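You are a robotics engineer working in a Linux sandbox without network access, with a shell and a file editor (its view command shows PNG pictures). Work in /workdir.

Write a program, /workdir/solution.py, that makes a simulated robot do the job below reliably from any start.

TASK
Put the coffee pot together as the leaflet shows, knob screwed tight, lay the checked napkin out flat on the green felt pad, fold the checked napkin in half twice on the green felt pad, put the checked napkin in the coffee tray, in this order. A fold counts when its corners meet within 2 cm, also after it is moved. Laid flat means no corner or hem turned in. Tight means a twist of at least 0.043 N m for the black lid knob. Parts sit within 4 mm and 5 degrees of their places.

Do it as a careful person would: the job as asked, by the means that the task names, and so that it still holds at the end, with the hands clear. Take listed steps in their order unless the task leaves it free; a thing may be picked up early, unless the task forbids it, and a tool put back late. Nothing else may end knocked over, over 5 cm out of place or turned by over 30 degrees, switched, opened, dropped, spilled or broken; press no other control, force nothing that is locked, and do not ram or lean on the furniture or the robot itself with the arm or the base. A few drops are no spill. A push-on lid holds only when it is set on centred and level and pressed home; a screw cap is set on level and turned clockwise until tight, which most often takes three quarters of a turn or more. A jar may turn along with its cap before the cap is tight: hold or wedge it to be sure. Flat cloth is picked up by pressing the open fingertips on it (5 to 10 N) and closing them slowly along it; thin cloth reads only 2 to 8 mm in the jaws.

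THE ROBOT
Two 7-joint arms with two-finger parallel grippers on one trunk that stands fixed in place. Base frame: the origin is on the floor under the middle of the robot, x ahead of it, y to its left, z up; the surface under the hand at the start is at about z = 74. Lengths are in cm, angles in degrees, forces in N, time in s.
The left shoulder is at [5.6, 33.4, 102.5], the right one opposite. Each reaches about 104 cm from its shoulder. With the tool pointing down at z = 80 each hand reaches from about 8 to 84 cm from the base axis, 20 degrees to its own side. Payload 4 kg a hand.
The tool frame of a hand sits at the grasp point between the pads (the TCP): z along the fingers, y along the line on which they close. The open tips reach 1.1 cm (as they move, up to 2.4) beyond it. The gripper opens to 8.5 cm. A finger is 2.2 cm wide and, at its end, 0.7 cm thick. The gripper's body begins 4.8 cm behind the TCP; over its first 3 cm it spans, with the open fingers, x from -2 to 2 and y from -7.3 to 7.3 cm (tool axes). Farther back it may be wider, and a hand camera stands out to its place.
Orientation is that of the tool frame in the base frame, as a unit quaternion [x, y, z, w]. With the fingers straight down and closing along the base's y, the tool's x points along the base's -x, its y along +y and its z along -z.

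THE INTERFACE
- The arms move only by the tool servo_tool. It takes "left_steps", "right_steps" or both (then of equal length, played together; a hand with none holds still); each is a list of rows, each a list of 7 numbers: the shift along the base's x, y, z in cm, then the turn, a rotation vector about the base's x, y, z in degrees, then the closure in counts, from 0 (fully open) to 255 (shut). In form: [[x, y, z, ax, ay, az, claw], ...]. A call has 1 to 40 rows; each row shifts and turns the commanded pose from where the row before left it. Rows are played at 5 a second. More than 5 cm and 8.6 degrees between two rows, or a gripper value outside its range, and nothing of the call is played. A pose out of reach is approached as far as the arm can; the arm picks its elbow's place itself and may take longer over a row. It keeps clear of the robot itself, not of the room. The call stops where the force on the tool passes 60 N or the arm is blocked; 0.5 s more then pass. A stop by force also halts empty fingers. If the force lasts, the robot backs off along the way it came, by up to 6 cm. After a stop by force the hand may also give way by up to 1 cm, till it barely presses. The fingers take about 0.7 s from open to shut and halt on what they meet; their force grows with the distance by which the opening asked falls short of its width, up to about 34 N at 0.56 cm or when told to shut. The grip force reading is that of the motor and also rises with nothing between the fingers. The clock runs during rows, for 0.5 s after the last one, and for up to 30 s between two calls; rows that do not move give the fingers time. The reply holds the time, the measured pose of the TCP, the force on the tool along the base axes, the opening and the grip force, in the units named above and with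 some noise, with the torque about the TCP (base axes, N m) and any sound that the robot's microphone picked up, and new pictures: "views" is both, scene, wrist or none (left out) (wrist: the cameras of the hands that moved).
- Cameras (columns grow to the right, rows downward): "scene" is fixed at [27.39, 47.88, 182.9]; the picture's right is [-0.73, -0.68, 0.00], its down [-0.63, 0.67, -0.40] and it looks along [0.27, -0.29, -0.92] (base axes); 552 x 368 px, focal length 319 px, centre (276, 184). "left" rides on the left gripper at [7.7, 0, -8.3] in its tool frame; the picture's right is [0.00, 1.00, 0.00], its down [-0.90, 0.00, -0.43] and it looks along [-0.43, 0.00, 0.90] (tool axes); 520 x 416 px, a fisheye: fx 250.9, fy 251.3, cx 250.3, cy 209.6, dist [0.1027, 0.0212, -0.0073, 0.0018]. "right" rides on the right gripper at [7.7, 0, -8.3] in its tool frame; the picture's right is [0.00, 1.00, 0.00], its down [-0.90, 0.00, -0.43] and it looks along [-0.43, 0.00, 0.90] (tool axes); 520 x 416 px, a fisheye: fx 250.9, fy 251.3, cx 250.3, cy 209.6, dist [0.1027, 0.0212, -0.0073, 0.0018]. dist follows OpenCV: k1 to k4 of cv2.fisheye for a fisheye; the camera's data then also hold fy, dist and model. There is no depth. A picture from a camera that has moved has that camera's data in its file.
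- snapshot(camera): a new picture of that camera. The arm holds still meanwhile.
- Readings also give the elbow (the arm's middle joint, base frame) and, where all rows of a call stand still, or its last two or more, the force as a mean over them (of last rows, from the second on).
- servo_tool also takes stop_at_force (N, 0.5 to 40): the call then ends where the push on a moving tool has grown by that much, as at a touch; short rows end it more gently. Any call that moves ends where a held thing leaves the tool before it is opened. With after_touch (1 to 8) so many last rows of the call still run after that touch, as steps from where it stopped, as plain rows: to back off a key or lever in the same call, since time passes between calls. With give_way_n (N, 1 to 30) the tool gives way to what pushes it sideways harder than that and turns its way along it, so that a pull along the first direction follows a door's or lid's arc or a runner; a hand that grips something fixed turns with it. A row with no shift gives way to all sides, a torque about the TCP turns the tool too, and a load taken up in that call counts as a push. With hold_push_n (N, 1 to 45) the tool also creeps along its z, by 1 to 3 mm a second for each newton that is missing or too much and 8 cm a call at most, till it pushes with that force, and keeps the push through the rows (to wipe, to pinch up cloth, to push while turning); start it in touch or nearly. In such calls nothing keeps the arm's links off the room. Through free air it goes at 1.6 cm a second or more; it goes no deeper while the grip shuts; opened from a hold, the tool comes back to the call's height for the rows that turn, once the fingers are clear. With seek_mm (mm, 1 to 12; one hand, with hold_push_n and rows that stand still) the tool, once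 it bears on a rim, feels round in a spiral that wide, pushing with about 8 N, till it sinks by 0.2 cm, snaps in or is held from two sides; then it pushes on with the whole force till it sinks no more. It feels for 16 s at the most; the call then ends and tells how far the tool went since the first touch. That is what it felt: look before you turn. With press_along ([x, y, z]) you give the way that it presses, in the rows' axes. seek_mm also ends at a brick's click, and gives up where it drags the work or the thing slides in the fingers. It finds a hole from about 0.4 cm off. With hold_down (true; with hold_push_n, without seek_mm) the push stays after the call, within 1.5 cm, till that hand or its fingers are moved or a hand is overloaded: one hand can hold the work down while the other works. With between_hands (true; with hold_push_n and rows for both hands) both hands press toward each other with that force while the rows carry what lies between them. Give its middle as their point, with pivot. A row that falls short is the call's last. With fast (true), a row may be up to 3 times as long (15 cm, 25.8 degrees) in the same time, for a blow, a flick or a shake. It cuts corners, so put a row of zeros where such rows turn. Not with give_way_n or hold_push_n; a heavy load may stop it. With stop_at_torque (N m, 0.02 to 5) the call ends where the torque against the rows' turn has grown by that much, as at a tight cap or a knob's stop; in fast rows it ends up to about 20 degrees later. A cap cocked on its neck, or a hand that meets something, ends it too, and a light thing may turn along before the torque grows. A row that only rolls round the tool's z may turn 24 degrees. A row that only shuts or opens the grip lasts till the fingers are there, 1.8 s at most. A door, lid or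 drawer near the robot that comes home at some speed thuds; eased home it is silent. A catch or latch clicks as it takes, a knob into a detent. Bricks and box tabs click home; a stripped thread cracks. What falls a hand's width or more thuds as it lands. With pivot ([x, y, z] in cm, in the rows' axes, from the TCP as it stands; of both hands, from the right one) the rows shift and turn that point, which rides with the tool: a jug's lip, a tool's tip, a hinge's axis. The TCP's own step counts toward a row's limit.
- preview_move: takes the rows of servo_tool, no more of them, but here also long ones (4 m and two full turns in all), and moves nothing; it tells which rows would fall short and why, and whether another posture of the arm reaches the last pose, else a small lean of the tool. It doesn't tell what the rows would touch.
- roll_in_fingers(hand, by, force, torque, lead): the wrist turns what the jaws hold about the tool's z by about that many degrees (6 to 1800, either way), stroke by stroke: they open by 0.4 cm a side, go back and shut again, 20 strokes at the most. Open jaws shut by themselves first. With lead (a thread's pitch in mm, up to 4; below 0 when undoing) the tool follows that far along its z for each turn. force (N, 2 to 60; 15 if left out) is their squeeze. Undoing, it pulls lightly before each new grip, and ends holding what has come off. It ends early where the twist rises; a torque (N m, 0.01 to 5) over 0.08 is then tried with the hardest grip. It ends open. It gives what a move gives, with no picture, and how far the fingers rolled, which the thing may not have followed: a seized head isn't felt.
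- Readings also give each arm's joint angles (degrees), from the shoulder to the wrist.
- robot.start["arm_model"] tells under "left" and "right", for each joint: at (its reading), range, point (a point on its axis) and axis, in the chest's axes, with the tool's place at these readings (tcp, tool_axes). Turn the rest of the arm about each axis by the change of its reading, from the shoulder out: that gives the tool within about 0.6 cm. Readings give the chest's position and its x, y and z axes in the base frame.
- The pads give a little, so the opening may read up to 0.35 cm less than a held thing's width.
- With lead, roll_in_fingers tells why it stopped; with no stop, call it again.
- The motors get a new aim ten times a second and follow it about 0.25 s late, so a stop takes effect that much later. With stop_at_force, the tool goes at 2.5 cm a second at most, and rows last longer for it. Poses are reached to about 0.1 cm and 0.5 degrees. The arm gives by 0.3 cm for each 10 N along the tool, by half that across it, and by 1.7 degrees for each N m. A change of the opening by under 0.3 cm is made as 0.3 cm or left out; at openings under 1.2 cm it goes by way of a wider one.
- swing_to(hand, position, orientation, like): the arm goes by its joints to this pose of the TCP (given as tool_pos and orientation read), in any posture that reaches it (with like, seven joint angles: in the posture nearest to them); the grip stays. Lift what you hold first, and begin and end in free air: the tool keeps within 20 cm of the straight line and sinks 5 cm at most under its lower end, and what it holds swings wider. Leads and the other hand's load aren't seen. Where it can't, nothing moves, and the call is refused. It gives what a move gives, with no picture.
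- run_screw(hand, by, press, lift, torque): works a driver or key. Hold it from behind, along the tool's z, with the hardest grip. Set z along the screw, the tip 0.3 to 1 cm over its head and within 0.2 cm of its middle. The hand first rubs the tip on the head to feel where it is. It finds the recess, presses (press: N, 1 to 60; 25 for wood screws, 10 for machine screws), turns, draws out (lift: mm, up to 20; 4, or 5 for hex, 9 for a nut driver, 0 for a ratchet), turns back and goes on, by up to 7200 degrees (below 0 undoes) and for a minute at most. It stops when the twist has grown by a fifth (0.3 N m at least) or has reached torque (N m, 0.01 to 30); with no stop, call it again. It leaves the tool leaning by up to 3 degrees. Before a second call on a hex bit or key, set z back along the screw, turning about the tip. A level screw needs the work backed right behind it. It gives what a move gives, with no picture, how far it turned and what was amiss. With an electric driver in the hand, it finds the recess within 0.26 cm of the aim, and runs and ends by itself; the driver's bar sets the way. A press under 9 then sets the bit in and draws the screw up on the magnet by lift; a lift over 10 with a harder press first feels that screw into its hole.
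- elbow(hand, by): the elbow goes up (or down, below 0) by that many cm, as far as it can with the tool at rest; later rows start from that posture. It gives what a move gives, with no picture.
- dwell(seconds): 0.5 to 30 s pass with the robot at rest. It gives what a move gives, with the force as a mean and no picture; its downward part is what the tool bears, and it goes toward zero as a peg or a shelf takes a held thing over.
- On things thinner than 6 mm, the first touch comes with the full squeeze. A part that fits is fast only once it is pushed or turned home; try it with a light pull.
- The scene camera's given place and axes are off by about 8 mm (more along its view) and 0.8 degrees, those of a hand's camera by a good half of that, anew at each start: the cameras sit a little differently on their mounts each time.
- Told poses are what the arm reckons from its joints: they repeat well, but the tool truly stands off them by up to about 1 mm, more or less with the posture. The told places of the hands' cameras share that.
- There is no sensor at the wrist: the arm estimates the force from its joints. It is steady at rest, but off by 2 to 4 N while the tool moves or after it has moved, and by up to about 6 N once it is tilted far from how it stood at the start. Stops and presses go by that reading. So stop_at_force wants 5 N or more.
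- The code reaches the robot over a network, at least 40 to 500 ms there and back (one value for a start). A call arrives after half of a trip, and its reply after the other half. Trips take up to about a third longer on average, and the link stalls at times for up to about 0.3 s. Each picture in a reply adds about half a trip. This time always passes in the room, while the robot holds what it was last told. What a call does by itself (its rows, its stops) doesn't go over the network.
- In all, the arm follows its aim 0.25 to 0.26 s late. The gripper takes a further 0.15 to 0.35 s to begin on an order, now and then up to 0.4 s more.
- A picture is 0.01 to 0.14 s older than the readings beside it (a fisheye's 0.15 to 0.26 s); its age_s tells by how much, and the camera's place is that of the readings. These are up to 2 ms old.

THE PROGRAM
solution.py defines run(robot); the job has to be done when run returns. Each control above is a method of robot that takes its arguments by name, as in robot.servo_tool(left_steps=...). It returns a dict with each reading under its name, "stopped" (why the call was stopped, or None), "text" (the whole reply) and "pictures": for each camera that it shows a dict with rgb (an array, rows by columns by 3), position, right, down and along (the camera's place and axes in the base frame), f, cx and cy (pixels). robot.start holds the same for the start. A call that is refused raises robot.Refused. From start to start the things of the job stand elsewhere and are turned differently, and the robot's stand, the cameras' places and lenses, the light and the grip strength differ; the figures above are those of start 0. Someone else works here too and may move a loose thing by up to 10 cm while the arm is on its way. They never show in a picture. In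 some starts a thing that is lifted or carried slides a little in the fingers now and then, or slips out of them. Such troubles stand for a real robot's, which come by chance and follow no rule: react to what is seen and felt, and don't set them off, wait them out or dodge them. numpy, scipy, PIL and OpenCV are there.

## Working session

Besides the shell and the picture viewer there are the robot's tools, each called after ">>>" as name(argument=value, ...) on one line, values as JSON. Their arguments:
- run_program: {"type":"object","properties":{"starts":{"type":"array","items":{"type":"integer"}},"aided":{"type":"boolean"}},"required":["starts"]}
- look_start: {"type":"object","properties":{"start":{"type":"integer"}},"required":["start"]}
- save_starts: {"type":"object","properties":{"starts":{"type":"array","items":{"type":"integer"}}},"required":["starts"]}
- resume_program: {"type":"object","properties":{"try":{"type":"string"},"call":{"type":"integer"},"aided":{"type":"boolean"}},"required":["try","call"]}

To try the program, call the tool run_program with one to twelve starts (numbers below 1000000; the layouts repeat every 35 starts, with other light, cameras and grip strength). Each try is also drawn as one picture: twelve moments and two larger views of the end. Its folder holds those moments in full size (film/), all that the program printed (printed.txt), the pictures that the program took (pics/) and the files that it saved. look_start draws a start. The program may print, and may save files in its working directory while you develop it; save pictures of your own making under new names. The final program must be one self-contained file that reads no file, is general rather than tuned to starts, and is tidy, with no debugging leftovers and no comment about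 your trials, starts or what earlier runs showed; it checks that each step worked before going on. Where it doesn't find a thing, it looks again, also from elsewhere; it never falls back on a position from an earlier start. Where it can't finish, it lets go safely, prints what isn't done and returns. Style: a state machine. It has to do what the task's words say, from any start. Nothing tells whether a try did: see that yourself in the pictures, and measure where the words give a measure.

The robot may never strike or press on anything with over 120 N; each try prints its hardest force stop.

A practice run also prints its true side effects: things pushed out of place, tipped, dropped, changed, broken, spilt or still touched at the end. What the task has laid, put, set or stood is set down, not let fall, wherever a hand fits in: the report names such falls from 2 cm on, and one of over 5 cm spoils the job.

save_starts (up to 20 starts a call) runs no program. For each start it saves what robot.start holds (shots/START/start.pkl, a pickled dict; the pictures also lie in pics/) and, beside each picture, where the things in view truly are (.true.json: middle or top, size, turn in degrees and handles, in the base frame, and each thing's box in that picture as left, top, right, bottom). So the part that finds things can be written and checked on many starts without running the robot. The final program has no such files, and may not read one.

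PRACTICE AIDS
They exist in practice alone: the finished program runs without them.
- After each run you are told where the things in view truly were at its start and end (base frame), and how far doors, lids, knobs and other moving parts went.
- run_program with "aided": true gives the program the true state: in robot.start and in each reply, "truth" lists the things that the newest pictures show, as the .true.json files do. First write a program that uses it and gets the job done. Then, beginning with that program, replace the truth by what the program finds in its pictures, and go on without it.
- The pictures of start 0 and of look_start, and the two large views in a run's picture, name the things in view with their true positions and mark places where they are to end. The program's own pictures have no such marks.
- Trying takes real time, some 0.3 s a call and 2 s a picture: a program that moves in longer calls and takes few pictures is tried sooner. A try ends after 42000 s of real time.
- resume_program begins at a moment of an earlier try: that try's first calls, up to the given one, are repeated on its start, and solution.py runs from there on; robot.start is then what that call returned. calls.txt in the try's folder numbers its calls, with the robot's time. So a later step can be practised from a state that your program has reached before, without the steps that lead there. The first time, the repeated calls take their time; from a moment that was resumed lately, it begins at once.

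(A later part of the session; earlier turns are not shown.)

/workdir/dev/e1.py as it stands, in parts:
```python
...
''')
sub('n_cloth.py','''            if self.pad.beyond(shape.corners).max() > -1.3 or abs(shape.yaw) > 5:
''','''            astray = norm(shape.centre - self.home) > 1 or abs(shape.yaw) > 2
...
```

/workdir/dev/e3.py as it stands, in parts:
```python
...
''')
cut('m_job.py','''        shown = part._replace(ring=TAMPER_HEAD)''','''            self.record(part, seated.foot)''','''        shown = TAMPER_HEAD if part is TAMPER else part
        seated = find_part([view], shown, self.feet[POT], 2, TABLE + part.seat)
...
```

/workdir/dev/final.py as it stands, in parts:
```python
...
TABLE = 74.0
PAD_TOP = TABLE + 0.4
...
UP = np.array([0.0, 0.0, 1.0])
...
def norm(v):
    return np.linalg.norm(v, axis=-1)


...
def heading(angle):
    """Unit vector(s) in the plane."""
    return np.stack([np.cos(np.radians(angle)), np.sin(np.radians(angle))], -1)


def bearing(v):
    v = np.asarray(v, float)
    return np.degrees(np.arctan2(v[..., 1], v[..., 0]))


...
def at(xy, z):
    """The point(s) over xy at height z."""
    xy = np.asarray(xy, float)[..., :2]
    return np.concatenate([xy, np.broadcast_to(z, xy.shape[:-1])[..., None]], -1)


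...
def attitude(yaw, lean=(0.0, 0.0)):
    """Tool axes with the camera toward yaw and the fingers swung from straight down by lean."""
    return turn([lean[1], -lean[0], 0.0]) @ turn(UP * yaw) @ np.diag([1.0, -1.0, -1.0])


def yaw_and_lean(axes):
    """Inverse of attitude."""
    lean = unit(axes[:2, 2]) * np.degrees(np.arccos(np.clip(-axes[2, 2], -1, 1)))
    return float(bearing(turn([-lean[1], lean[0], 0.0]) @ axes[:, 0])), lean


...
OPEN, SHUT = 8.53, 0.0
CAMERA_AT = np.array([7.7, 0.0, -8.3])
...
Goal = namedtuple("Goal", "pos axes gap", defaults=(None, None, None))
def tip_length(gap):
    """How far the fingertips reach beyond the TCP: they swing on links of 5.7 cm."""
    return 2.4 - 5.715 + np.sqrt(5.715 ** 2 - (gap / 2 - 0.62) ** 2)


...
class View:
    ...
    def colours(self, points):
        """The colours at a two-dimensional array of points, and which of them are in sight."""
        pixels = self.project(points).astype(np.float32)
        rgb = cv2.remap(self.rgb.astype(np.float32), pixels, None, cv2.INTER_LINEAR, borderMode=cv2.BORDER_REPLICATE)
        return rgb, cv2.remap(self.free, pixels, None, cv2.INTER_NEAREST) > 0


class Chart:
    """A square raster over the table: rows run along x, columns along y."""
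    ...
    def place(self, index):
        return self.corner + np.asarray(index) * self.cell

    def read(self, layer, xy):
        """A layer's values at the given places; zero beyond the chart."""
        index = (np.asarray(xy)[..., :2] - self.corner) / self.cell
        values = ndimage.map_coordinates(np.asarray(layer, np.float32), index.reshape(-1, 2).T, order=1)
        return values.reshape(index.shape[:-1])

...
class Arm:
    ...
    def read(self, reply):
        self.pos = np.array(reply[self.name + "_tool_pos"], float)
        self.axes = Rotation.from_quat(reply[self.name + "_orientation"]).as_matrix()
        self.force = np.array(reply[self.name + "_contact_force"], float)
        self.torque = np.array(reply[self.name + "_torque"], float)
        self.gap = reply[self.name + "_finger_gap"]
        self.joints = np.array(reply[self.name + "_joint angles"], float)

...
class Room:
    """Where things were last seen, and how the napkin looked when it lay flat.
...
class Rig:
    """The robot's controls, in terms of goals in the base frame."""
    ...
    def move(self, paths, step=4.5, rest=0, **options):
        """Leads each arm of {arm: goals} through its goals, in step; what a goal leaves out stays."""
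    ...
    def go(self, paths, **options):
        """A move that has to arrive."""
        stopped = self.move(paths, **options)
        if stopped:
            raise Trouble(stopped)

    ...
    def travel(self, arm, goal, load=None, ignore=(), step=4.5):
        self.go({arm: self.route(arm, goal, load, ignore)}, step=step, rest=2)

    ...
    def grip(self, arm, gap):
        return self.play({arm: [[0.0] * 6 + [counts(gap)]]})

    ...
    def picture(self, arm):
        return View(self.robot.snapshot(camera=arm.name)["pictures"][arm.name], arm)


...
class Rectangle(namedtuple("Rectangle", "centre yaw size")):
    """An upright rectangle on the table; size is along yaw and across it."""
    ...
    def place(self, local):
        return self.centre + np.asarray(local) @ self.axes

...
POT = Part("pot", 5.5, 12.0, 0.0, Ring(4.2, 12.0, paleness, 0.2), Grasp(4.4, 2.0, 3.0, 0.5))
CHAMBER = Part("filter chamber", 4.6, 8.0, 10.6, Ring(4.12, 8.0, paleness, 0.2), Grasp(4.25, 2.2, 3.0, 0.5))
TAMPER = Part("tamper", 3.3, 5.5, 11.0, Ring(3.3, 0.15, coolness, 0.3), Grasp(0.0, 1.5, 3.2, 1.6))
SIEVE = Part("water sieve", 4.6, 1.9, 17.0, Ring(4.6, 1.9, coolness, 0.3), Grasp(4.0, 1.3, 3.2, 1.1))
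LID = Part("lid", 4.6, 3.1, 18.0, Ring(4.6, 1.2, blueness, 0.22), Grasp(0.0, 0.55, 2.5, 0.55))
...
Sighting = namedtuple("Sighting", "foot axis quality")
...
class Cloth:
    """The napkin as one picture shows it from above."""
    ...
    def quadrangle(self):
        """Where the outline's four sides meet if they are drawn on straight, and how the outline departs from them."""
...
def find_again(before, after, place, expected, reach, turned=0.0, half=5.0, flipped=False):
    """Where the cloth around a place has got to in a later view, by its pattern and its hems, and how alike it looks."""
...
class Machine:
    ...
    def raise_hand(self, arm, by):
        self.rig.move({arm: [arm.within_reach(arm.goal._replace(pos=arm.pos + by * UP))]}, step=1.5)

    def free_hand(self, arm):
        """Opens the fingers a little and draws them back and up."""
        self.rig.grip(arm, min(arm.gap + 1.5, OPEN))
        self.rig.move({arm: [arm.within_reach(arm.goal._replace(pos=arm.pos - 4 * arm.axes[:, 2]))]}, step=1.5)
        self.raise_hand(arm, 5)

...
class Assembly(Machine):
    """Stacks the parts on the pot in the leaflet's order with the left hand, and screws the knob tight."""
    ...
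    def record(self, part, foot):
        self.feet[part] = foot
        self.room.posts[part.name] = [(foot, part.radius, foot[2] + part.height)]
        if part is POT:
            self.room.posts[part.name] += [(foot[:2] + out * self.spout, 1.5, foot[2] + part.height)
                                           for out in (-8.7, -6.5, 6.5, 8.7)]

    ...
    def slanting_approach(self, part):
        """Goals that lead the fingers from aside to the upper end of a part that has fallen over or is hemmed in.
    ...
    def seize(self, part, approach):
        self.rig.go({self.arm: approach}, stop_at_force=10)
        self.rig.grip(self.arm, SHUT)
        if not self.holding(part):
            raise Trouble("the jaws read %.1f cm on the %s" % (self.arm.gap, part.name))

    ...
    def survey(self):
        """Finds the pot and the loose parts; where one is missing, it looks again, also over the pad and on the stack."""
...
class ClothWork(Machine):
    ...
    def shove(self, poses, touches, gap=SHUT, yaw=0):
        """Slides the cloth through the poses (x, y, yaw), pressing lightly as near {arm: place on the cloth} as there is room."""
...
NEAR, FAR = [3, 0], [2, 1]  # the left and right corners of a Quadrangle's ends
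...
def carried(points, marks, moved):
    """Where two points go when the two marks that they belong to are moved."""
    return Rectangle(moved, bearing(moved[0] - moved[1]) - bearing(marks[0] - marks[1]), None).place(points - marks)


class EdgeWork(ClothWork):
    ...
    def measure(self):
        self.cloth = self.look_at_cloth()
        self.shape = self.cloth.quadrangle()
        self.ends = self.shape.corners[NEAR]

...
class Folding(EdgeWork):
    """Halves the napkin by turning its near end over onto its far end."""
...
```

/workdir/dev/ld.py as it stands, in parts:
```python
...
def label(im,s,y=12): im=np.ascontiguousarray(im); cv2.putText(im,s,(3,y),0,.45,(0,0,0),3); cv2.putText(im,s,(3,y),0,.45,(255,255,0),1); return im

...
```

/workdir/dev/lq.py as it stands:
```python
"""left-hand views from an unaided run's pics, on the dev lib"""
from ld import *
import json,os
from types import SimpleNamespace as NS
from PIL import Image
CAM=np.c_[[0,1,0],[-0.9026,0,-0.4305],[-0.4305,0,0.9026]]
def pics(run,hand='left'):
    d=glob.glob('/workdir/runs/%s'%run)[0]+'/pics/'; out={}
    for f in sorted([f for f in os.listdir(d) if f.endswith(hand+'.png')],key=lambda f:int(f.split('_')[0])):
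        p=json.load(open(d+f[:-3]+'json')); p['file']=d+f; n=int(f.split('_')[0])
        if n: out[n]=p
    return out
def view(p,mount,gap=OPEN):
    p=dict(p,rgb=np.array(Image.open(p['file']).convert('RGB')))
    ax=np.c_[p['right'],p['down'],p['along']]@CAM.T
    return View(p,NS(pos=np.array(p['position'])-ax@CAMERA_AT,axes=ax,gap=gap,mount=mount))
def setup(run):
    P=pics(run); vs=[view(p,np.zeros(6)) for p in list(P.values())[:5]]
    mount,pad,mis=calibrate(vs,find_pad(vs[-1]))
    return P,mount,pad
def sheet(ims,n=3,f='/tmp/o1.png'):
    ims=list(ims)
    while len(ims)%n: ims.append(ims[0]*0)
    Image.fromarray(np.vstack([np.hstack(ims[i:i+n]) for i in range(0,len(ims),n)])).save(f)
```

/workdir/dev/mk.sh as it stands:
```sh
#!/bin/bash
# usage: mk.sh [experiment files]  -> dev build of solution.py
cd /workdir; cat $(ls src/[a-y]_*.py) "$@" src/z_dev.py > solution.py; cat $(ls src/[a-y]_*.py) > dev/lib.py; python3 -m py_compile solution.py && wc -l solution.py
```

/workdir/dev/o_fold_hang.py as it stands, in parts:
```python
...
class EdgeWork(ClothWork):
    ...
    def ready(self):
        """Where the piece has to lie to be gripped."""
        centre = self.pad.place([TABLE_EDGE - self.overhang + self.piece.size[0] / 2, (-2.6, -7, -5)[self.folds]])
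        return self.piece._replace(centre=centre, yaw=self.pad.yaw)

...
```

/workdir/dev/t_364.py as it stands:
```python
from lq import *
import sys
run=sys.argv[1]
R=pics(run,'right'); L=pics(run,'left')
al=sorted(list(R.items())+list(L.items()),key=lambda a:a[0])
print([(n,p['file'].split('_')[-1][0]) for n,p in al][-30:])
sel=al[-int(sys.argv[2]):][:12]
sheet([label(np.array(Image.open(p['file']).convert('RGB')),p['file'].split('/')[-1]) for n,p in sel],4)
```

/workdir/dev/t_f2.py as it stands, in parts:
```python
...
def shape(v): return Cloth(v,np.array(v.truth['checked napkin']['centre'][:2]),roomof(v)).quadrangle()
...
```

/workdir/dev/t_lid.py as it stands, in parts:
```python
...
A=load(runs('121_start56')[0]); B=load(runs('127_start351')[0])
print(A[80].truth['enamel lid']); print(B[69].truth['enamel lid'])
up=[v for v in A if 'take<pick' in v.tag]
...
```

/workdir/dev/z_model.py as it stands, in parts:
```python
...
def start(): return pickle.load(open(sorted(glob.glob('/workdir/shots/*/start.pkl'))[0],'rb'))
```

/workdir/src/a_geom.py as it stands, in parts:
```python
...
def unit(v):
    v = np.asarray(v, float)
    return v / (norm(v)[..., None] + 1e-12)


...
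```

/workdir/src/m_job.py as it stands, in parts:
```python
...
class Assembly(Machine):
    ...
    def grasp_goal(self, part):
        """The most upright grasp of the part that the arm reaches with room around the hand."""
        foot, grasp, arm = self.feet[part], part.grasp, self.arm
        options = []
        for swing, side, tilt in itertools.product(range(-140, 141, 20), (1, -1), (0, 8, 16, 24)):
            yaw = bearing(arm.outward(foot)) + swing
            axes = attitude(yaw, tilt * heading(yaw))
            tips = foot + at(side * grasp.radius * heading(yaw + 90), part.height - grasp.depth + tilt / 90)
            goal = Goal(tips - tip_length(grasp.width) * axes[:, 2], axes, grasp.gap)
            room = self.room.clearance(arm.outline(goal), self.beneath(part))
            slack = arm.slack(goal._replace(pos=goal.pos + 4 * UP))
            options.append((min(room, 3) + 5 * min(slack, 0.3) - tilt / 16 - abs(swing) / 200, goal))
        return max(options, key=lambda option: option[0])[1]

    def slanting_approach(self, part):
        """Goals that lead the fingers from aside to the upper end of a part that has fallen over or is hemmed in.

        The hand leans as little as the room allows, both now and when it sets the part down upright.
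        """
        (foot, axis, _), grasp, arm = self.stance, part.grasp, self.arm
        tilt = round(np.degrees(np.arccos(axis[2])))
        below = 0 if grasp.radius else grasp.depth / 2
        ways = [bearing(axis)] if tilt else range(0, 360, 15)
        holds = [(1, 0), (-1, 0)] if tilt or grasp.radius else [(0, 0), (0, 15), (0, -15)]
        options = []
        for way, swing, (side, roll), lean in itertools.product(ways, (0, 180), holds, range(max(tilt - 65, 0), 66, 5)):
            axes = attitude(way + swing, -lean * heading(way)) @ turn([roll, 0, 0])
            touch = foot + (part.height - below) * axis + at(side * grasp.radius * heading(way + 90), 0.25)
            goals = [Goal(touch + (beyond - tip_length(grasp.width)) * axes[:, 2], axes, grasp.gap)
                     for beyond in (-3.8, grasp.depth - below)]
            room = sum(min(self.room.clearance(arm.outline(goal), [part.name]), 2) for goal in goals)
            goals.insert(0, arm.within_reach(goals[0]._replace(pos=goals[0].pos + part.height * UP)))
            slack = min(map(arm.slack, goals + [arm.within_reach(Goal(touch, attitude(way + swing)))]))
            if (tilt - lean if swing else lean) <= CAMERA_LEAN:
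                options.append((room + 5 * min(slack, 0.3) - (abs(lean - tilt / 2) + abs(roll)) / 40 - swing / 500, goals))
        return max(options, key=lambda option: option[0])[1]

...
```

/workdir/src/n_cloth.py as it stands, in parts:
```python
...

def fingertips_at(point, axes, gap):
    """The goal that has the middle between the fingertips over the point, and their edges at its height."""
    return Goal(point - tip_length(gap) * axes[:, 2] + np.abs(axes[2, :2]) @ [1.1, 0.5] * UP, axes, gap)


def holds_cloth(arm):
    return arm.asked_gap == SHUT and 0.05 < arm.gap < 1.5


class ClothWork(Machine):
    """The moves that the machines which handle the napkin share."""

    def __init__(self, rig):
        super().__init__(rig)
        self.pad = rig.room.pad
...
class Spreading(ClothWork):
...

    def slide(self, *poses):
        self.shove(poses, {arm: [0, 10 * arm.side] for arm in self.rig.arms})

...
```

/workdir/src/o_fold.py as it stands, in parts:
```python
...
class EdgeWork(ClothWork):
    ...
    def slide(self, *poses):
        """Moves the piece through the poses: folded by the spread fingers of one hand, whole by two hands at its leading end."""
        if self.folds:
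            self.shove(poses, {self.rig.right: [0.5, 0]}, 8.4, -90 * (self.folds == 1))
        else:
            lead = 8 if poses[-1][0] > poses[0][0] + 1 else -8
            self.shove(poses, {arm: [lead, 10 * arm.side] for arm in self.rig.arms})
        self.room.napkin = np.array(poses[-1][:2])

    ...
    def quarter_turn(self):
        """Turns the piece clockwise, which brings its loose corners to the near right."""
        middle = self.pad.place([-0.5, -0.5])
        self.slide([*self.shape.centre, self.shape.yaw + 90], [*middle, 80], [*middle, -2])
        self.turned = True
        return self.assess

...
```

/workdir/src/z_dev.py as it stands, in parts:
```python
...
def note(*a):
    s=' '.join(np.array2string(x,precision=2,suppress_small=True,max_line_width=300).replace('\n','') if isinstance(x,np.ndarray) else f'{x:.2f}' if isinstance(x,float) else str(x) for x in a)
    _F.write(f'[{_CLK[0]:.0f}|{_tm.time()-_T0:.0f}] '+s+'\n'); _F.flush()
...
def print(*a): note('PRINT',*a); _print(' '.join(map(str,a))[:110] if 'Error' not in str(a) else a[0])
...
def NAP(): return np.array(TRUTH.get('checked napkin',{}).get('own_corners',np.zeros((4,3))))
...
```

```bash
cd /workdir && cat > dev/x_two.py <<'E'

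def lid_test(rig):
    r=rig.room
    r.pad=Rectangle(np.array([62.95, 5.26]),-0.03,np.array([38.93, 38.47])); r.tray=Rectangle(np.array([86.35, -30.54]),66.00,np.array([22.5, 21.0])); r.napkin=r.pad.centre
    rig.left.mount=np.array([-0.211, -0.135, -0.325, -0.346, 0.11, -0.011]); rig.right.mount=np.array([-0.283, 0.208, -0.09, -0.085, -0.051, 0.316])
    a=Assembly(rig); arm=a.arm; a.spout=heading(5); a.stack=[POT,CHAMBER,TAMPER,SIEVE]
    for p in a.stack: a.record(p,np.array([72.25,30.7,TABLE+p.seat]))
    def true_foot():
        rig.picture(arm); t=TRUTH['enamel lid']; note('LID',t['centre'],t['tilt']); return at(np.array(t['centre']),TABLE)
    for tilt,c,up in LIDS:
        foot=true_foot(); a.record(LID,foot); yaw=-22
        axes=attitude(yaw,tilt*heading(yaw)); slope=axes[2,0]
        if c is None: tips=foot+(2.55+tilt/90)*UP
        else: tips=foot+(2.55+up+(1.1-c)*abs(slope))*UP+np.sign(slope)*c*axes[:,0]
        goal=Goal(tips-tip_length(0.55)*axes[:,2],axes,2.5)
        try:
            rig.travel(arm,goal._replace(pos=goal.pos+1.5*UP),None,('lid',))
            rig.move({arm:[goal]},stop_at_force=10); rig.grip(arm,SHUT); g=arm.gap; dz=arm.pos-goal.pos; f=arm.force; true_foot()
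            st=rig.move({arm:[Goal(goal.pos+[-1,0,1.5])]},step=1,rest=4); g2=arm.gap; true_foot(); t=TRUTH['enamel lid']
            print('VAR',tilt,c,up,'gap',g,g2,np.round(dz,2),np.round(f),t['centre'][2],t['tilt'])
            rig.move({arm:[Goal(goal.pos+[-1,0,0.05])]},step=0.5,stop_at_force=10)
            rig.grip(arm,2.5); a.raise_hand(arm,2)
        except Trouble as t: print(tilt,c,t)
def turn_test(rig):
    r=rig.room
    r.pad=Rectangle(np.array([57.93, 0.25]),-0.05,np.array([38.87, 38.4])); r.tray=Rectangle(np.array([75.93, -32.75]),-78.00,np.array([22.5, 21.0])); r.napkin=r.pad.centre+[-10,-2]
    rig.left.mount=np.array([-0.088, 0.088, -0.322, 0.109, -0.327, 0.474]); rig.right.mount=np.array([0.31, -0.475, 0.276, 0.155, -0.17, -0.376])
    c=np.array([58.4,25.9]); r.posts['pot']=[(c,5.5,86.),(c,4.6,94),(c,1.5,97)]+[(c+o*heading(4),1.5,86.) for o in(-8.7,-6.5,6.5,8.7)]
    f=Folding(rig,0,1); f.measure()
    def rep(w):
        c=NAP(); d=np.sort(norm(c[:,None]-c)[np.triu_indices(4,1)])
        print(w,'hems',np.round(f.shape.hems,1),'wav %.1f yaw %.1f'%(f.shape.waviness,f.shape.yaw),np.round(d[:3],1))
    rep('before')
    for touch,yaws in TURNS:
        middle=f.pad.place([-0.5,-0.5])
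        f.shove([[*f.shape.centre,f.shape.yaw+90]]+[[*middle,y] for y in yaws],{rig.right:[touch,0]},8.4,-90); r.napkin=middle
        f.measure(); rep('%s %s'%(touch,yaws))
        if (touch,yaws)!=TURNS[-1]:
            f.shove([[*f.shape.centre,f.shape.yaw],[*middle,105],[*middle,88]],{rig.right:[1,0]},8.4,-90)
            f.measure(); rep('back')
LIDS=[(24,None,0),(24,0.7,0),(24,0.9,0),(16,None,0),(16,0.5,0),(8,None,0),(8,0.3,0),(40,0.9,0),(55,0.9,0)]
TURNS=[(-1,[80,-18,0]),(0.5,[80,-2])]
def run(robot):
    rig=Rig(robot)
    (lid_test if robot.start['clock']<500 else turn_test)(rig)
E
dev/mk.sh dev/x_two.py
```

```text
2383 solution.py
```

>>> resume_program(try="139_start380", call=118, aided=true)

```text
start 380: the program ran to its end; ended at 293 s after 72 calls; force stops 0; side effects: none; picture: runs/140_start380/film.png
truly, at the start (base frame, cm): blue enamel pot middle [73.4, 31.3, 80.0], turned 5.0 degrees; filter chamber middle [51.4, 41.3, 78.0], turned 154.0 degrees; coffee tamper middle [63.2, 49.6, 76.7], turned -164.0 degrees; water sieve middle [66.8, 61.1, 74.9], turned 86.0 degrees; enamel lid middle [51.7, 28.5, 75.5], turned -95.0 degrees; black lid knob middle [73.9, 50.1, 75.1], turned 139.0 degrees; checked napkin middle [54.6, -28.5, 75.8], its own corners [[45.3, -21.2, 74.1], [44.8, -30.8, 74.1], [61.5, -26.8, 75.2], [51.9, -23.1, 74.9]], 21% lying open; green felt pad top [63.0, 5.3, 74.4], turned -90.0 degrees; coffee tray top [86.5, -30.5, 74.5], turned -113.0 degrees
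truly, at the end (base frame, cm): blue enamel pot middle [71.9, 30.7, 80.0], turned 5.0 degrees; filter chamber middle [72.3, 30.7, 88.6], turned 140.0 degrees; water sieve middle [72.3, 30.7, 91.9], turned 59.0 degrees; enamel lid middle [51.5, 31.4, 75.5], turned -98.0 degrees; black lid knob middle [73.9, 50.1, 75.1], turned 139.0 degrees; checked napkin middle [54.6, -28.5, 75.8], its own corners [[45.3, -21.2, 74.1], [44.8, -30.8, 74.1], [61.5, -26.8, 75.2], [51.9, -23.1, 74.9]], 21% lying open; green felt pad top [63.0, 5.3, 74.4], turned -90.0 degrees; coffee tray top [86.5, -30.5, 74.5], turned -113.0 degrees; leaflet middle [95.9, 38.9, 87.3], turned -88.0 degrees
VAR 24 None 0 gap 0.0 0.0 [0.02 0.08 0.3 ] [-2.  3.  4.] 75.5 0
VAR 24 0.7 0 gap 0.52 0.52 [ 0.01 -0.02 -0.02] [ 1.  2. -1.] 77.0 0
VAR 24 0.9 0 gap 0.52 0.52 [ 0.04  0.04 -0.01] [-0.  3. -3.] 77.0 0
VAR 16 None 0 gap 0.52 0.52 [-0.03 -0.09  0.06] [1. 4. 1.] 76.9 0
VAR 16 0.5 0 gap 0.52 0.52 [ 0.04 -0.02  0.05] [ 0.  4. -1.] 77.0 0
VAR 8 None 0 gap 0.52 0.52 [0.08 0.01 0.01] [0. 2. 0.] 77.0 0
VAR 8 0.3 0 gap 0.52 0.52 [-0.01  0.06 -0.01] [ 0.  1. -1.] 77.0 0
40 0.9 no clear way for the left hand
55 0.9 no clear way for the left hand
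```

>>> resume_program(try="139_start373", call=349, aided=true)

```text
start 373: the program ran to its end; ended at 1082 s after 22 calls; force stops 0; side effects: none; picture: runs/141_start373/film.png
truly, at the start (base frame, cm): blue enamel pot middle [58.2, 25.9, 80.0], turned 4.0 degrees; filter chamber middle [72.2, 47.8, 78.0], turned 77.0 degrees; coffee tamper middle [43.5, 50.9, 76.7], turned 76.0 degrees; water sieve middle [55.7, 39.8, 74.9], turned -103.0 degrees; enamel lid middle [41.4, 23.2, 75.5], turned 5.0 degrees; black lid knob middle [56.7, 55.5, 75.1], turned -76.0 degrees; checked napkin middle [50.3, -24.9, 75.5], its own corners [[40.2, -16.0, 74.5], [39.4, -24.0, 74.7], [60.1, -28.7, 74.1], [49.9, -18.6, 75.8]], 28% lying open; green felt pad top [58.0, 0.3, 74.4], turned -90.0 degrees; coffee tray top [76.1, -32.8, 74.5], turned -77.0 degrees; coffee tray middle [76.1, -32.8, 75.5], turned -77.0 degrees
truly, at the end (base frame, cm): blue enamel pot middle [58.2, 25.9, 80.0], turned 4.0 degrees; filter chamber middle [58.5, 26.0, 88.6], turned 58.0 degrees; coffee tamper middle [58.6, 26.0, 87.7], turned 44.0 degrees; water sieve middle [58.5, 26.0, 91.9], turned 73.0 degrees; enamel lid middle [58.4, 26.0, 93.5], turned -44.0 degrees; black lid knob middle [58.4, 26.0, 95.7], turned -177.0 degrees; checked napkin middle [57.4, -0.1, 74.7], its own corners [[73.4, -7.6, 75.2], [71.7, -7.6, 75.2], [41.2, -6.1, 74.5], [43.8, -8.6, 75.5]], 50% lying open; green felt pad top [58.0, 0.3, 74.4], turned -90.0 degrees; coffee tray top [76.1, -32.8, 74.5], turned -77.0 degrees
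before hems [15.9 32.1 15.5 31.7] wav 0.6 yaw 2.6 [ 1.8  3.7 27.9]
-1 [80, -18, 0] hems [32.  15.5 32.  15.8] wav 0.5 yaw -3.0 [ 1.8  3.8 27.6]
back hems [16.  32.  15.4 31.8] wav 0.6 yaw 1.8 [ 1.8  3.7 27.9]
0.5 [80, -2] hems [32.  15.5 32.  15.8] wav 0.5 yaw 1.0 [ 1.7  3.7 27.9]
```

```bash
cd /workdir && python3 - <<'E'
s=open('dev/x_two.py').read()
a=s.index("    for touch,yaws in TURNS:"); b=s.index("LIDS=[")
s=s[:a]+'''    arm=rig.right; middle=f.pad.place([-0.5,-0.5])
    def tr(w):
        rig.picture(arm); c=NAP(); m=np.array(TRUTH['checked napkin']['centre'])[:2]; p,q=c[:2,:2].mean(0),c[2:,:2].mean(0)
        print(w,'open side %.1f yaw %.1f off %.1f'%(norm(p-q),bearing(p-q),norm((p+q)/2-m)),np.round([norm(c[0]-c[1]),norm(c[2]-c[3])],1))
    f.shove([[*f.shape.centre,f.shape.yaw+90],[*middle,80],[*middle,-2]],{arm:[0.5,0]},8.4,-90); tr('base')
    for touch,(y0,y1) in TURNS:
        f.shove([[*middle,y0],[*middle,y1]],{arm:[touch,0]},8.4,-90); tr('%s %s'%(touch,y1))
'''+s[b:]
s=s.replace("TURNS=[(-1,[80,-18,0]),(0.5,[80,-2])]","TURNS=[(0.5,(-2,18)),(1,(18,90)),(-2.5,(90,0)),(1,(0,90)),(2.5,(90,-18)),(2.5,(-18,2))]")
open('dev/x_two.py','w').write(s)
E
dev/mk.sh dev/x_two.py
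```

```text
2383 solution.py
```

>>> resume_program(try="139_start373", call=349, aided=true)

```text
start 373: the program ran to its end; ended at 1105 s after 39 calls; force stops 0; side effects: none; picture: runs/142_start373/film.png
truly, at the start (base frame, cm): blue enamel pot middle [58.2, 25.9, 80.0], turned 4.0 degrees; filter chamber middle [72.2, 47.8, 78.0], turned 77.0 degrees; coffee tamper middle [43.5, 50.9, 76.7], turned 76.0 degrees; water sieve middle [55.7, 39.8, 74.9], turned -103.0 degrees; enamel lid middle [41.4, 23.2, 75.5], turned 5.0 degrees; black lid knob middle [56.7, 55.5, 75.1], turned -76.0 degrees; checked napkin middle [50.3, -24.9, 75.5], its own corners [[40.2, -16.0, 74.5], [39.4, -24.0, 74.7], [60.1, -28.7, 74.1], [49.9, -18.6, 75.8]], 28% lying open; green felt pad top [58.0, 0.3, 74.4], turned -90.0 degrees; coffee tray top [76.1, -32.8, 74.5], turned -77.0 degrees; coffee tray middle [76.1, -32.8, 75.5], turned -77.0 degrees
truly, at the end (base frame, cm): blue enamel pot middle [58.2, 25.9, 80.0], turned 4.0 degrees; filter chamber middle [58.5, 26.0, 88.6], turned 58.0 degrees; water sieve middle [58.5, 26.0, 91.9], turned 73.0 degrees; enamel lid middle [58.4, 26.0, 93.5], turned -44.0 degrees; black lid knob middle [58.4, 26.0, 95.7], turned -177.0 degrees; checked napkin middle [58.7, 0.8, 74.6], its own corners [[74.7, -6.5, 75.1], [72.9, -6.6, 75.3], [42.3, -5.2, 74.5], [44.8, -7.7, 75.4]], 51% lying open; green felt pad top [58.0, 0.3, 74.4], turned -90.0 degrees; coffee tray top [76.1, -32.8, 74.5], turned -77.0 degrees; coffee tray middle [76.1, -32.8, 75.5], turned -77.0 degrees; leaflet middle [94.5, 28.6, 87.3], turned -98.0 degrees
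before hems [15.9 32.1 15.5 31.7] wav 0.6 yaw 2.6 [ 1.8  3.7 27.9]
base open side 29.7 yaw 1.4 off 7.5 [1.6 3.7]
0.5 18 open side 30.0 yaw 17.2 off 7.4 [1.8 3.7]
1 90 open side 30.2 yaw 85.4 off 7.3 [1.8 3.7]
-2.5 0 open side 30.6 yaw 1.1 off 7.1 [1.7 3.6]
1 90 open side 30.2 yaw 87.2 off 7.3 [1.8 3.6]
2.5 -18 open side 29.5 yaw -14.7 off 7.6 [1.7 3.5]
2.5 2 open side 30.3 yaw -0.2 off 7.3 [1.8 3.6]
```

```bash
cd /workdir/dev; python3 t_364.py 142_start373 12
```

```text
[(405, 'r'), (411, 'r'), (416, 'r'), (421, 'r'), (427, 'r'), (432, 'r'), (438, 'r'), (443, 'r')]
```

View /tmp/o1.png

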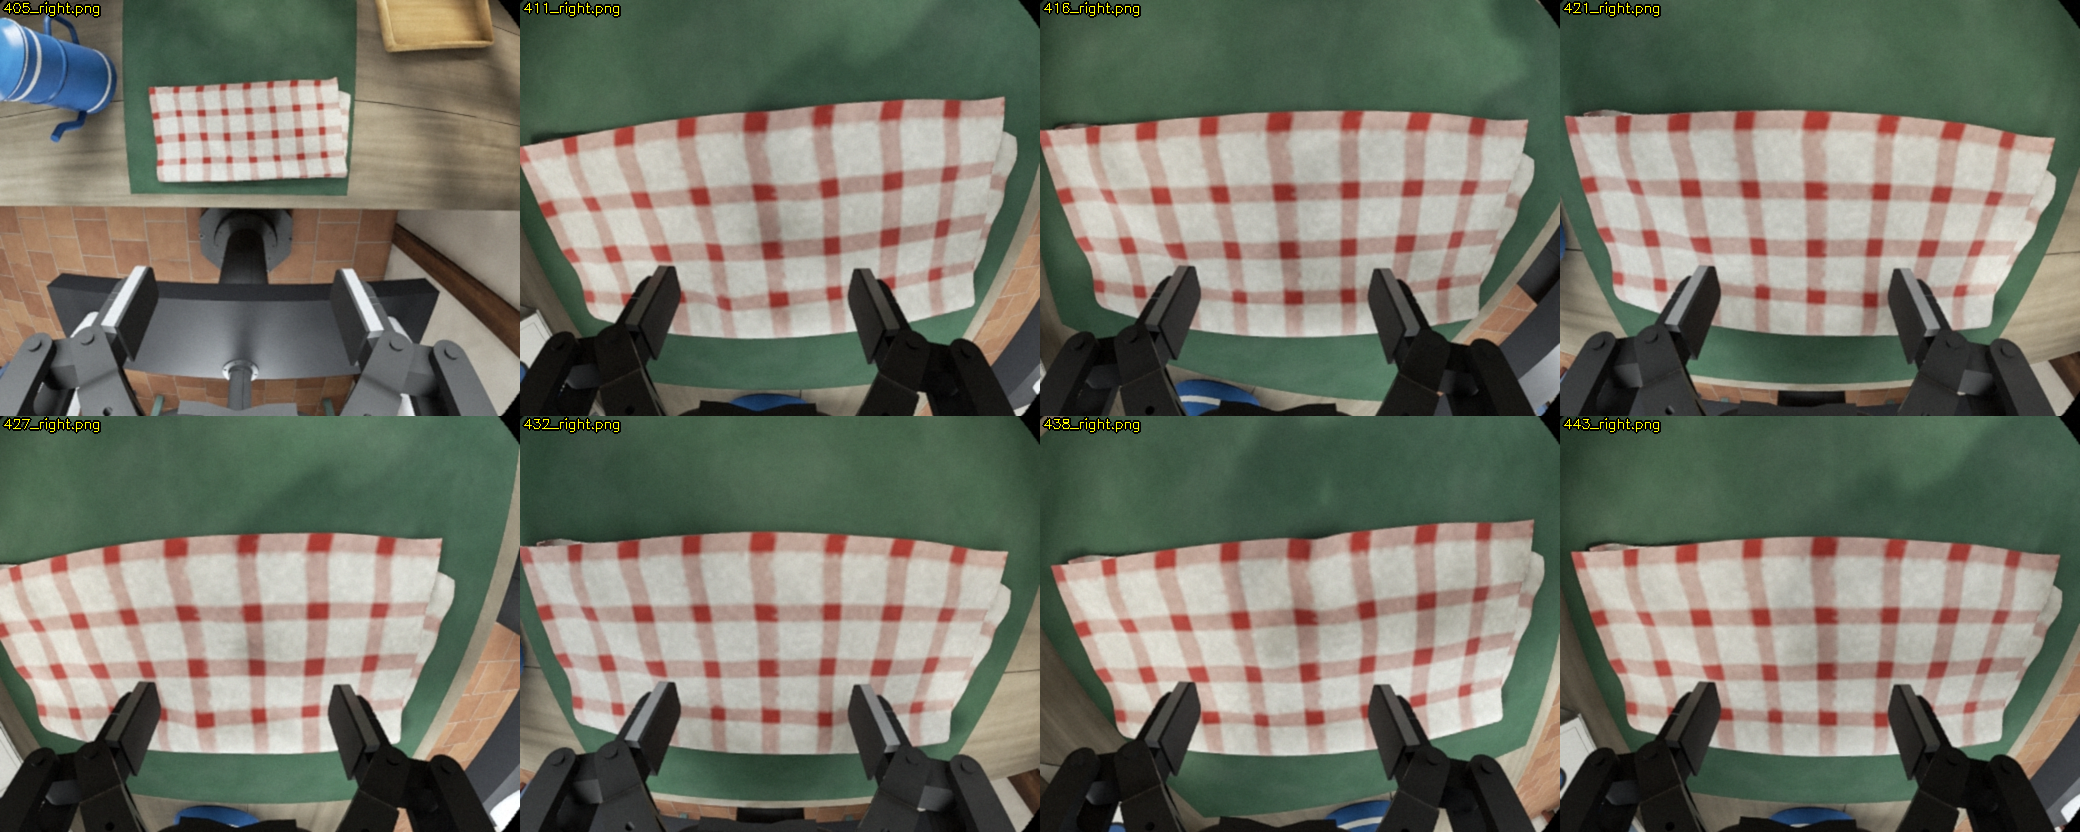

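```bash
cd /workdir/dev && cat > t_fo.py <<'E'
from lq import *
run='139_start373'
R=pics(run,'right'); L=pics(run,'left')
r=Room(); r.pad=Rectangle(np.array([57.93, 0.25]),-0.05,np.array([38.87, 38.4])); r.tray=Rectangle(np.array([75.93, -32.75]),-78.00,np.array([22.5, 21.0])); r.napkin=r.pad.centre
ml=np.array([-0.088, 0.088, -0.322, 0.109, -0.327, 0.474]); mr=np.array([0.31, -0.475, 0.276, 0.155, -0.17, -0.376])
ims=[]
for flat,top in ((374,393),(501,520),(878,896),(1040,1058),(1136,1154),(1328,1347),(1463,1481),(1761,1779),(1879,1897)):
    cl=Cloth(view(R[flat],mr),r.pad.centre,r); sh=cl.quadrangle()
    vs=[view(L[top],ml,0.1),view(R[min(n for n in R if n>top)],mr,0.1)]
    far=np.array([(v.tool[0]+2.4*v.tool[1][:,2])[:2]+[8,s*2.3+0.2] for v,s in zip(vs,(1,-1))])
    corners=sh.corners[FAR]; marks=Rectangle(corners,sh.yaw,None).place(np.array([(8,4),(-4,4),(-4,-4),(8,-4)])[FAR])
    out=[]
    for v,m,g,fc in zip(vs,marks,carried(marks,corners,far),far):
        for reach in(1.9,3.0):
            f,l=find_again(cl.view,v,at(m,PAD_TOP+.12),g,reach); out.append('%s %.2f'%(np.round(f-g,1),l))
        ch=Chart(fc,7,0.06); im=np.ascontiguousarray(np.uint8(np.clip(v.colours(at(ch.xy,PAD_TOP+.12))[0],0,255))[::-1,::-1]); c=im.shape[0]//2; cv2.circle(im,(c,c),3,(255,255,0),-1); ims.append(label(im,str(top)))
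    print(top,' | '.join(out))
sheet(ims,6)
E
python3 t_fo.py
```

```text
393 [ 0.1 -0.5] 0.94 | [ 0.1 -0.5] 0.94 | [ 0.4 -0.3] 0.95 | [ 0.4 -0.3] 0.95
520 [-0.8  0.3] 0.93 | [-0.8  0.3] 0.93 | [-0.5  0.6] 0.95 | [-0.5  0.6] 0.95
896 [-0.3 -0.3] 0.90 | [-0.3 -0.3] 0.90 | [ 0.2 -0.2] 0.94 | [ 0.2 -0.2] 0.94
1058 [-0.1 -0.7] 0.83 | [-0.1 -0.7] 0.83 | [-0.1 -0.7] 0.94 | [-0.1 -0.7] 0.94
1154 [-0.7  0.1] 0.97 | [-0.7  0.1] 0.97 | [-0.2  0.5] 0.80 | [-0.2  0.5] 0.80
1347 [ 0.2 -0.6] 0.91 | [ 0.2 -0.6] 0.91 | [-0.3 -0.1] 0.93 | [-0.3 -0.1] 0.93
1481 [-0.5  0.3] 0.93 | [-0.5  0.3] 0.93 | [-0.4  0.4] 0.85 | [-0.4  0.4] 0.85
1779 [-0.2  0.1] 0.93 | [-0.2  0.1] 0.93 | [0.6 1.3] 0.72 | [0.6 1.3] 0.72
1897 [-0.2 -0.5] 0.88 | [-0.2 -0.5] 0.88 | [-0.7 -0.3] 0.96 | [-0.7 -0.3] 0.96
```

```bash
cd /workdir && python3 - <<'E'
import sys; sys.path.insert(0,'/workdir/dev'); from ed import *
sub('n_cloth.py','''def fingertips_at(point, axes, gap):
    """The goal that has the middle between the fingertips over the point, and their edges at its height."""
    return Goal(point - tip_length(gap) * axes[:, 2] + np.abs(axes[2, :2]) @ [1.1, 0.5] * UP, axes, gap)


''','')
s=open('/workdir/src/c_arm.py').read()
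s=s.rstrip('\n')+'''


def fingertips_at(point, axes, gap):
    """The goal that has the middle between the fingertips over the point, and their edges at its height."""
    return Goal(point - tip_length(gap) * axes[:, 2] + np.abs(axes[2, :2]) @ [1.1, 0.5] * UP, axes, gap)


def stud_goal(foot, axes, back=0.0):
    """The goal so far back from the lid's stud, which is so short that leaning fingers reach it only with their lower corners."""
    ahead = unit(axes[:2, 2]) * min(1.75 * norm(axes[:2, 2]), 0.7)
    goal = fingertips_at(foot + at(ahead, LID.height - LID.grasp.depth), axes, LID.grasp.width)
    return Goal(goal.pos - back * axes[:, 2], axes, LID.grasp.gap)
'''
open('/workdir/src/c_arm.py','w').write(s)
sub('m_job.py','''            goal = Goal(tips - tip_length(grasp.width) * axes[:, 2], axes, grasp.gap)
''','''            goal = stud_goal(foot, axes) if part is LID else Goal(tips - tip_length(grasp.width) * axes[:, 2], axes, grasp.gap)
''','''else [(0, 0), (0, 15), (0, -15)]''','''else [(0, 0)] + [(0, 15), (0, -15)] * (part is not LID)''',
'''                     for beyond in (-3.8, grasp.depth - below)]
''','''                     for beyond in (-3.8, grasp.depth - below)]
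            if part is LID:
                goals = [stud_goal(foot, axes, back) for back in (4, 0)]
''')
sub('o_fold.py','''    def slide(self, *poses):
        """Moves''','''    def slide(self, *poses, ahead=0.5):
        """Moves''','{self.rig.right: [0.5, 0]}','{self.rig.right: [ahead, 0]}',
'''        """Turns the piece clockwise, which brings its loose corners to the near right."""
''','''        """Turns the piece clockwise, which brings its loose corners to the near right.

        The near half tends to lag and buckle, so the hand presses nearer to it, turns too far and comes back.
        """
''','''[*middle, 80], [*middle, -2])''','''[*middle, 80], [*middle, -18], [*middle, 2], ahead=-0.8)''')
E
grep -n "^def unit" -A4 src/a_geom.py; grep -n "^def at" -A5 src/a_geom.py; cd dev; python3 - <<'E'
from lq import *
ims=[]
for run in ('139_start373','139_start374','139_start371','139_start381'):
    R=pics(run,'right'); L=pics(run,'left')
    al=sorted([(n,'r',p) for n,p in R.items()]+[(n,'l',p) for n,p in L.items()],key=lambda a:a[0])
    def pose(p):
        ax=np.c_[p['right'],p['down'],p['along']]@CAM.T
        return np.array(p['position'])-ax@CAMERA_AT,ax
    for i,(n,h,p) in enumerate(al):
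        if h=='l' and n>150 and pose(p)[0][2]<100 and i+3<len(al) and al[i+1][1]=='r' and al[i+1][0]-n<3 and norm(pose(p)[0]-pose(al[i+1][2])[0])<22:
            a=np.array(Image.open(al[i+1][2]['file']).convert('RGB'))[0:300,40:340]
            b=cv2.resize(np.array(Image.open(al[i+2][2]['file']).convert('RGB'))[60:210,175:325],(300,300),interpolation=cv2.INTER_CUBIC)
            ims+=[label(a,run[-3:]+' %d'%n),b]
sheet(ims,6)
E
```

```text
29:def unit(v):
30-    v = np.asarray(v, float)
31-    return v / (norm(v)[..., None] + 1e-12)
32-
33-
48:def at(xy, z):
49-    """The point(s) over xy at height z."""
50-    xy = np.asarray(xy, float)[..., :2]
51-    return np.concatenate([xy, np.broadcast_to(z, xy.shape[:-1])[..., None]], -1)
52-
53-
--
62:def attitude(yaw, lean=(0.0, 0.0)):
63-    """Tool axes with the camera toward yaw and the fingers swung from straight down by lean."""
64-    return turn([lean[1], -lean[0], 0.0]) @ turn(UP * yaw) @ np.diag([1.0, -1.0, -1.0])
65-
66-
67-def yaw_and_lean(axes):
```

View /tmp/o1.png

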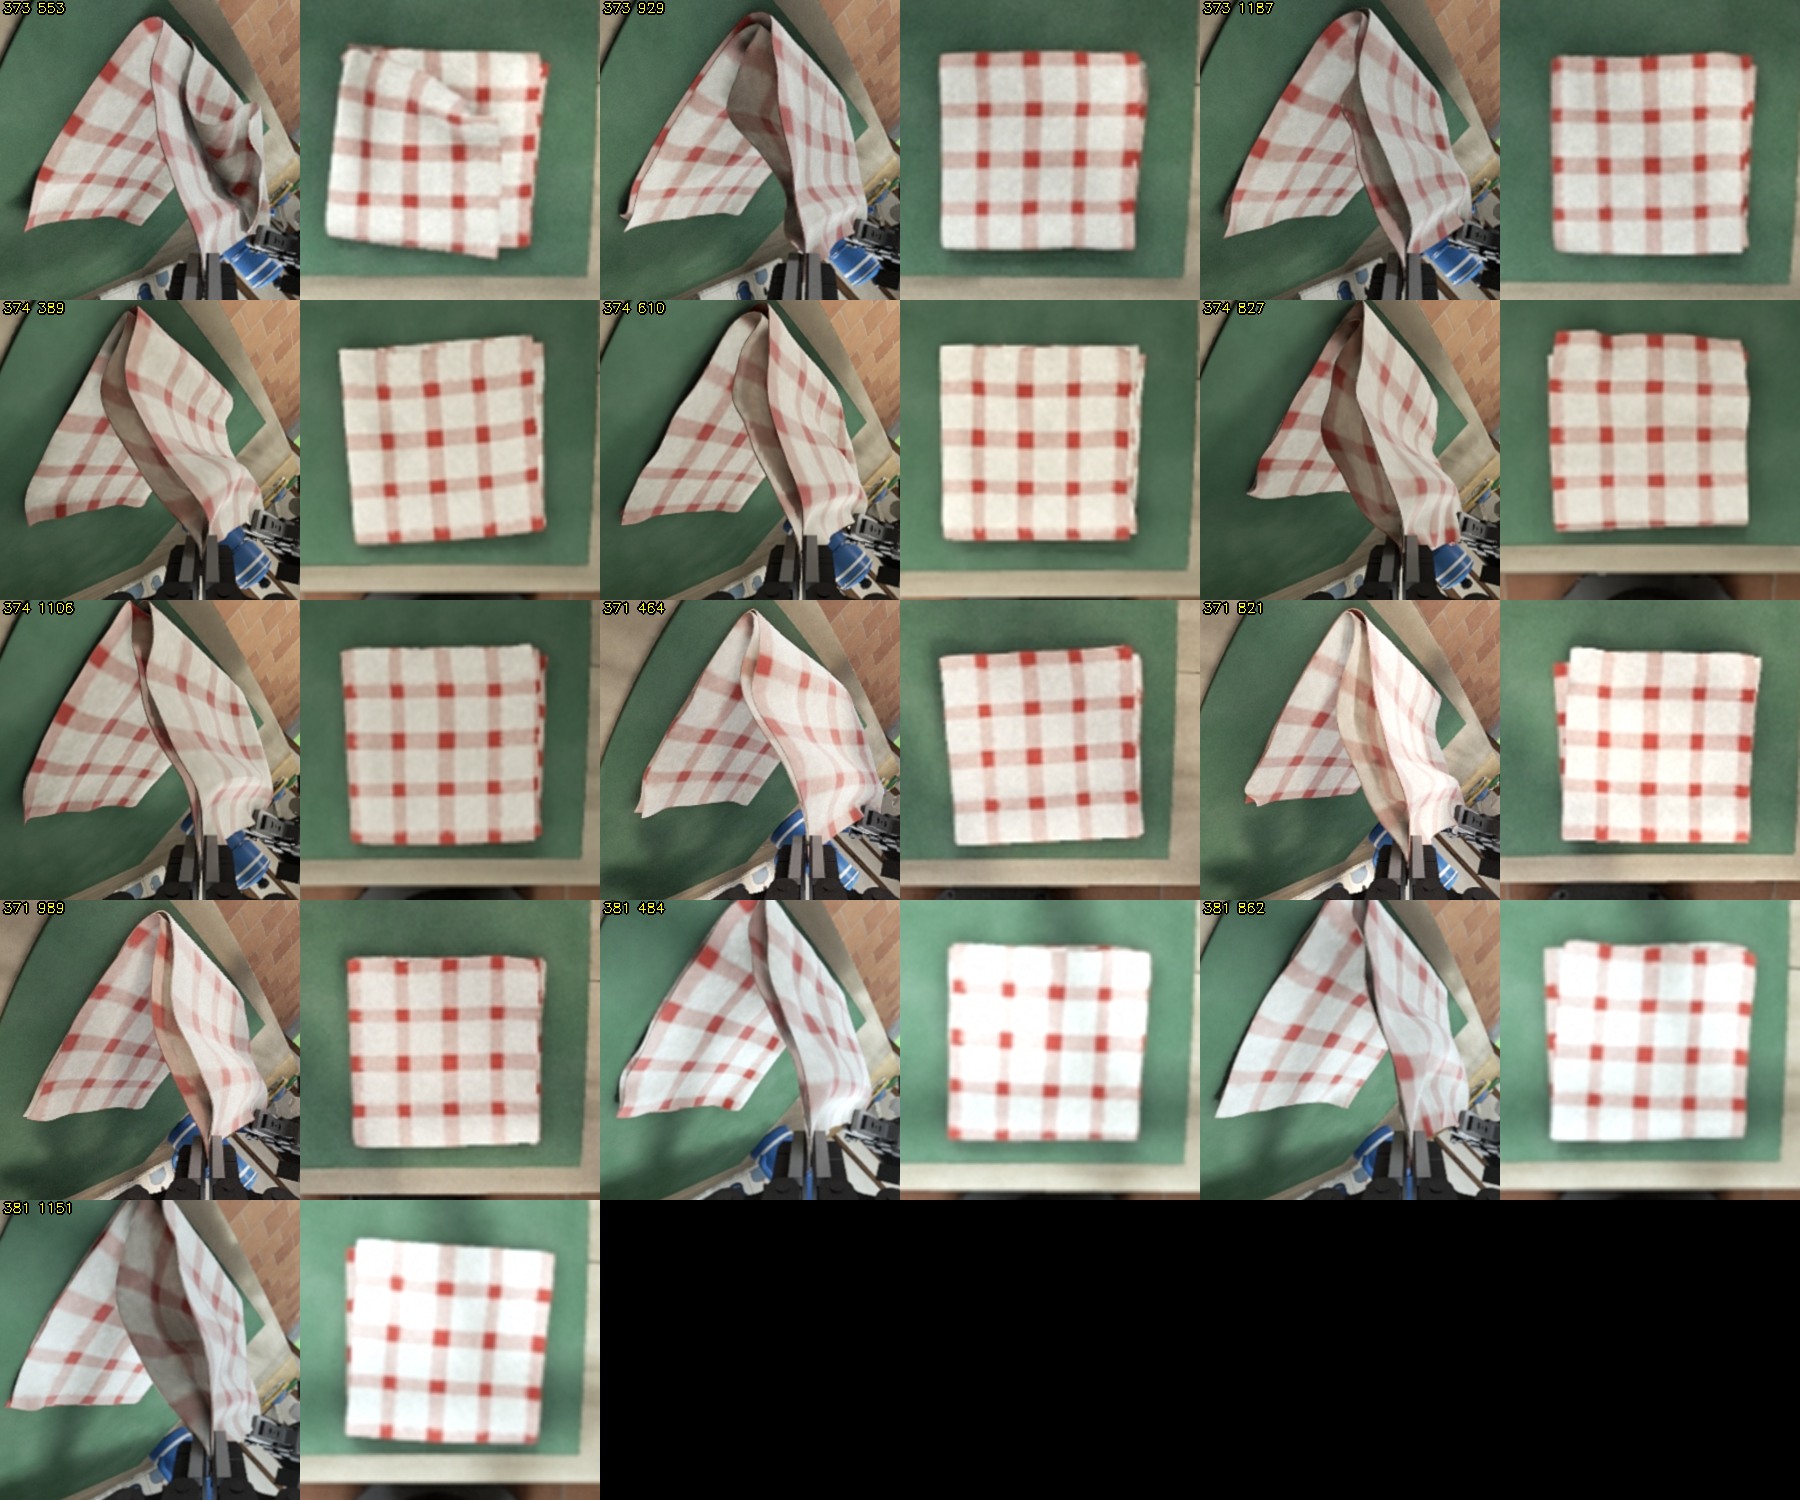

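```bash
cd /workdir/dev; python3 - <<'E'
from lq import *
ims=[]
for run,n0 in (('139_start373',937),('139_start374',617)):
    P=pics(run,'right')|pics(run,'left')
    ims+=[label(cv2.resize(np.array(Image.open(P[n]['file']).convert('RGB')),(400,320)),run[-3:]+' %d'%n) for n in sorted(P) if n>n0][:10]
sheet(ims,5)
E
cd ..; cat > dev/x_lid.py <<'E'

SLANT=True
def run(robot):
    rig=Rig(robot); r=rig.room
    r.pad=Rectangle(np.array([62.95, 5.26]),-0.03,np.array([38.93, 38.47])); r.tray=Rectangle(np.array([86.35, -30.54]),66.00,np.array([22.5, 21.0])); r.napkin=r.pad.centre
    rig.left.mount=np.array([-0.211, -0.135, -0.325, -0.346, 0.11, -0.011]); rig.right.mount=np.array([-0.283, 0.208, -0.09, -0.085, -0.051, 0.316])
    a=Assembly(rig); a.spout=heading(5); a.stack=[POT,CHAMBER,TAMPER,SIEVE]
    for p in a.stack: a.record(p,np.array([72.25,30.7,TABLE+p.seat]))
    a.survey()
    if SLANT:
        foot=a.feet[LID]; r.posts['fake']=[(foot[:2]+[2.2,0],1.5,86.)]
        a.stance=Sighting(foot,UP,1.0); above,ready,goal=a.slanting_approach(LID); print('lean',np.round(yaw_and_lean(goal.axes)[1]),round(yaw_and_lean(goal.axes)[0]))
        del r.posts['fake']
        try:
            rig.travel(a.arm,above); a.seize(LID,[ready,goal]); rig.go({a.arm:[Goal(ready.pos)]},step=1,rest=3); rig.picture(a.arm); print(a.arm.gap,TRUTH['enamel lid']['centre'],TRUTH['enamel lid']['tilt'])
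            rig.move({a.arm:[Goal(goal.pos)]},step=.6,stop_at_force=10)
        except Trouble as t: print(t)
        a.free_hand(a.arm)
    a.begin=a.appraise
    print(a.run())
E
dev/mk.sh dev/x_lid.py
```

```text
2370 solution.py
```

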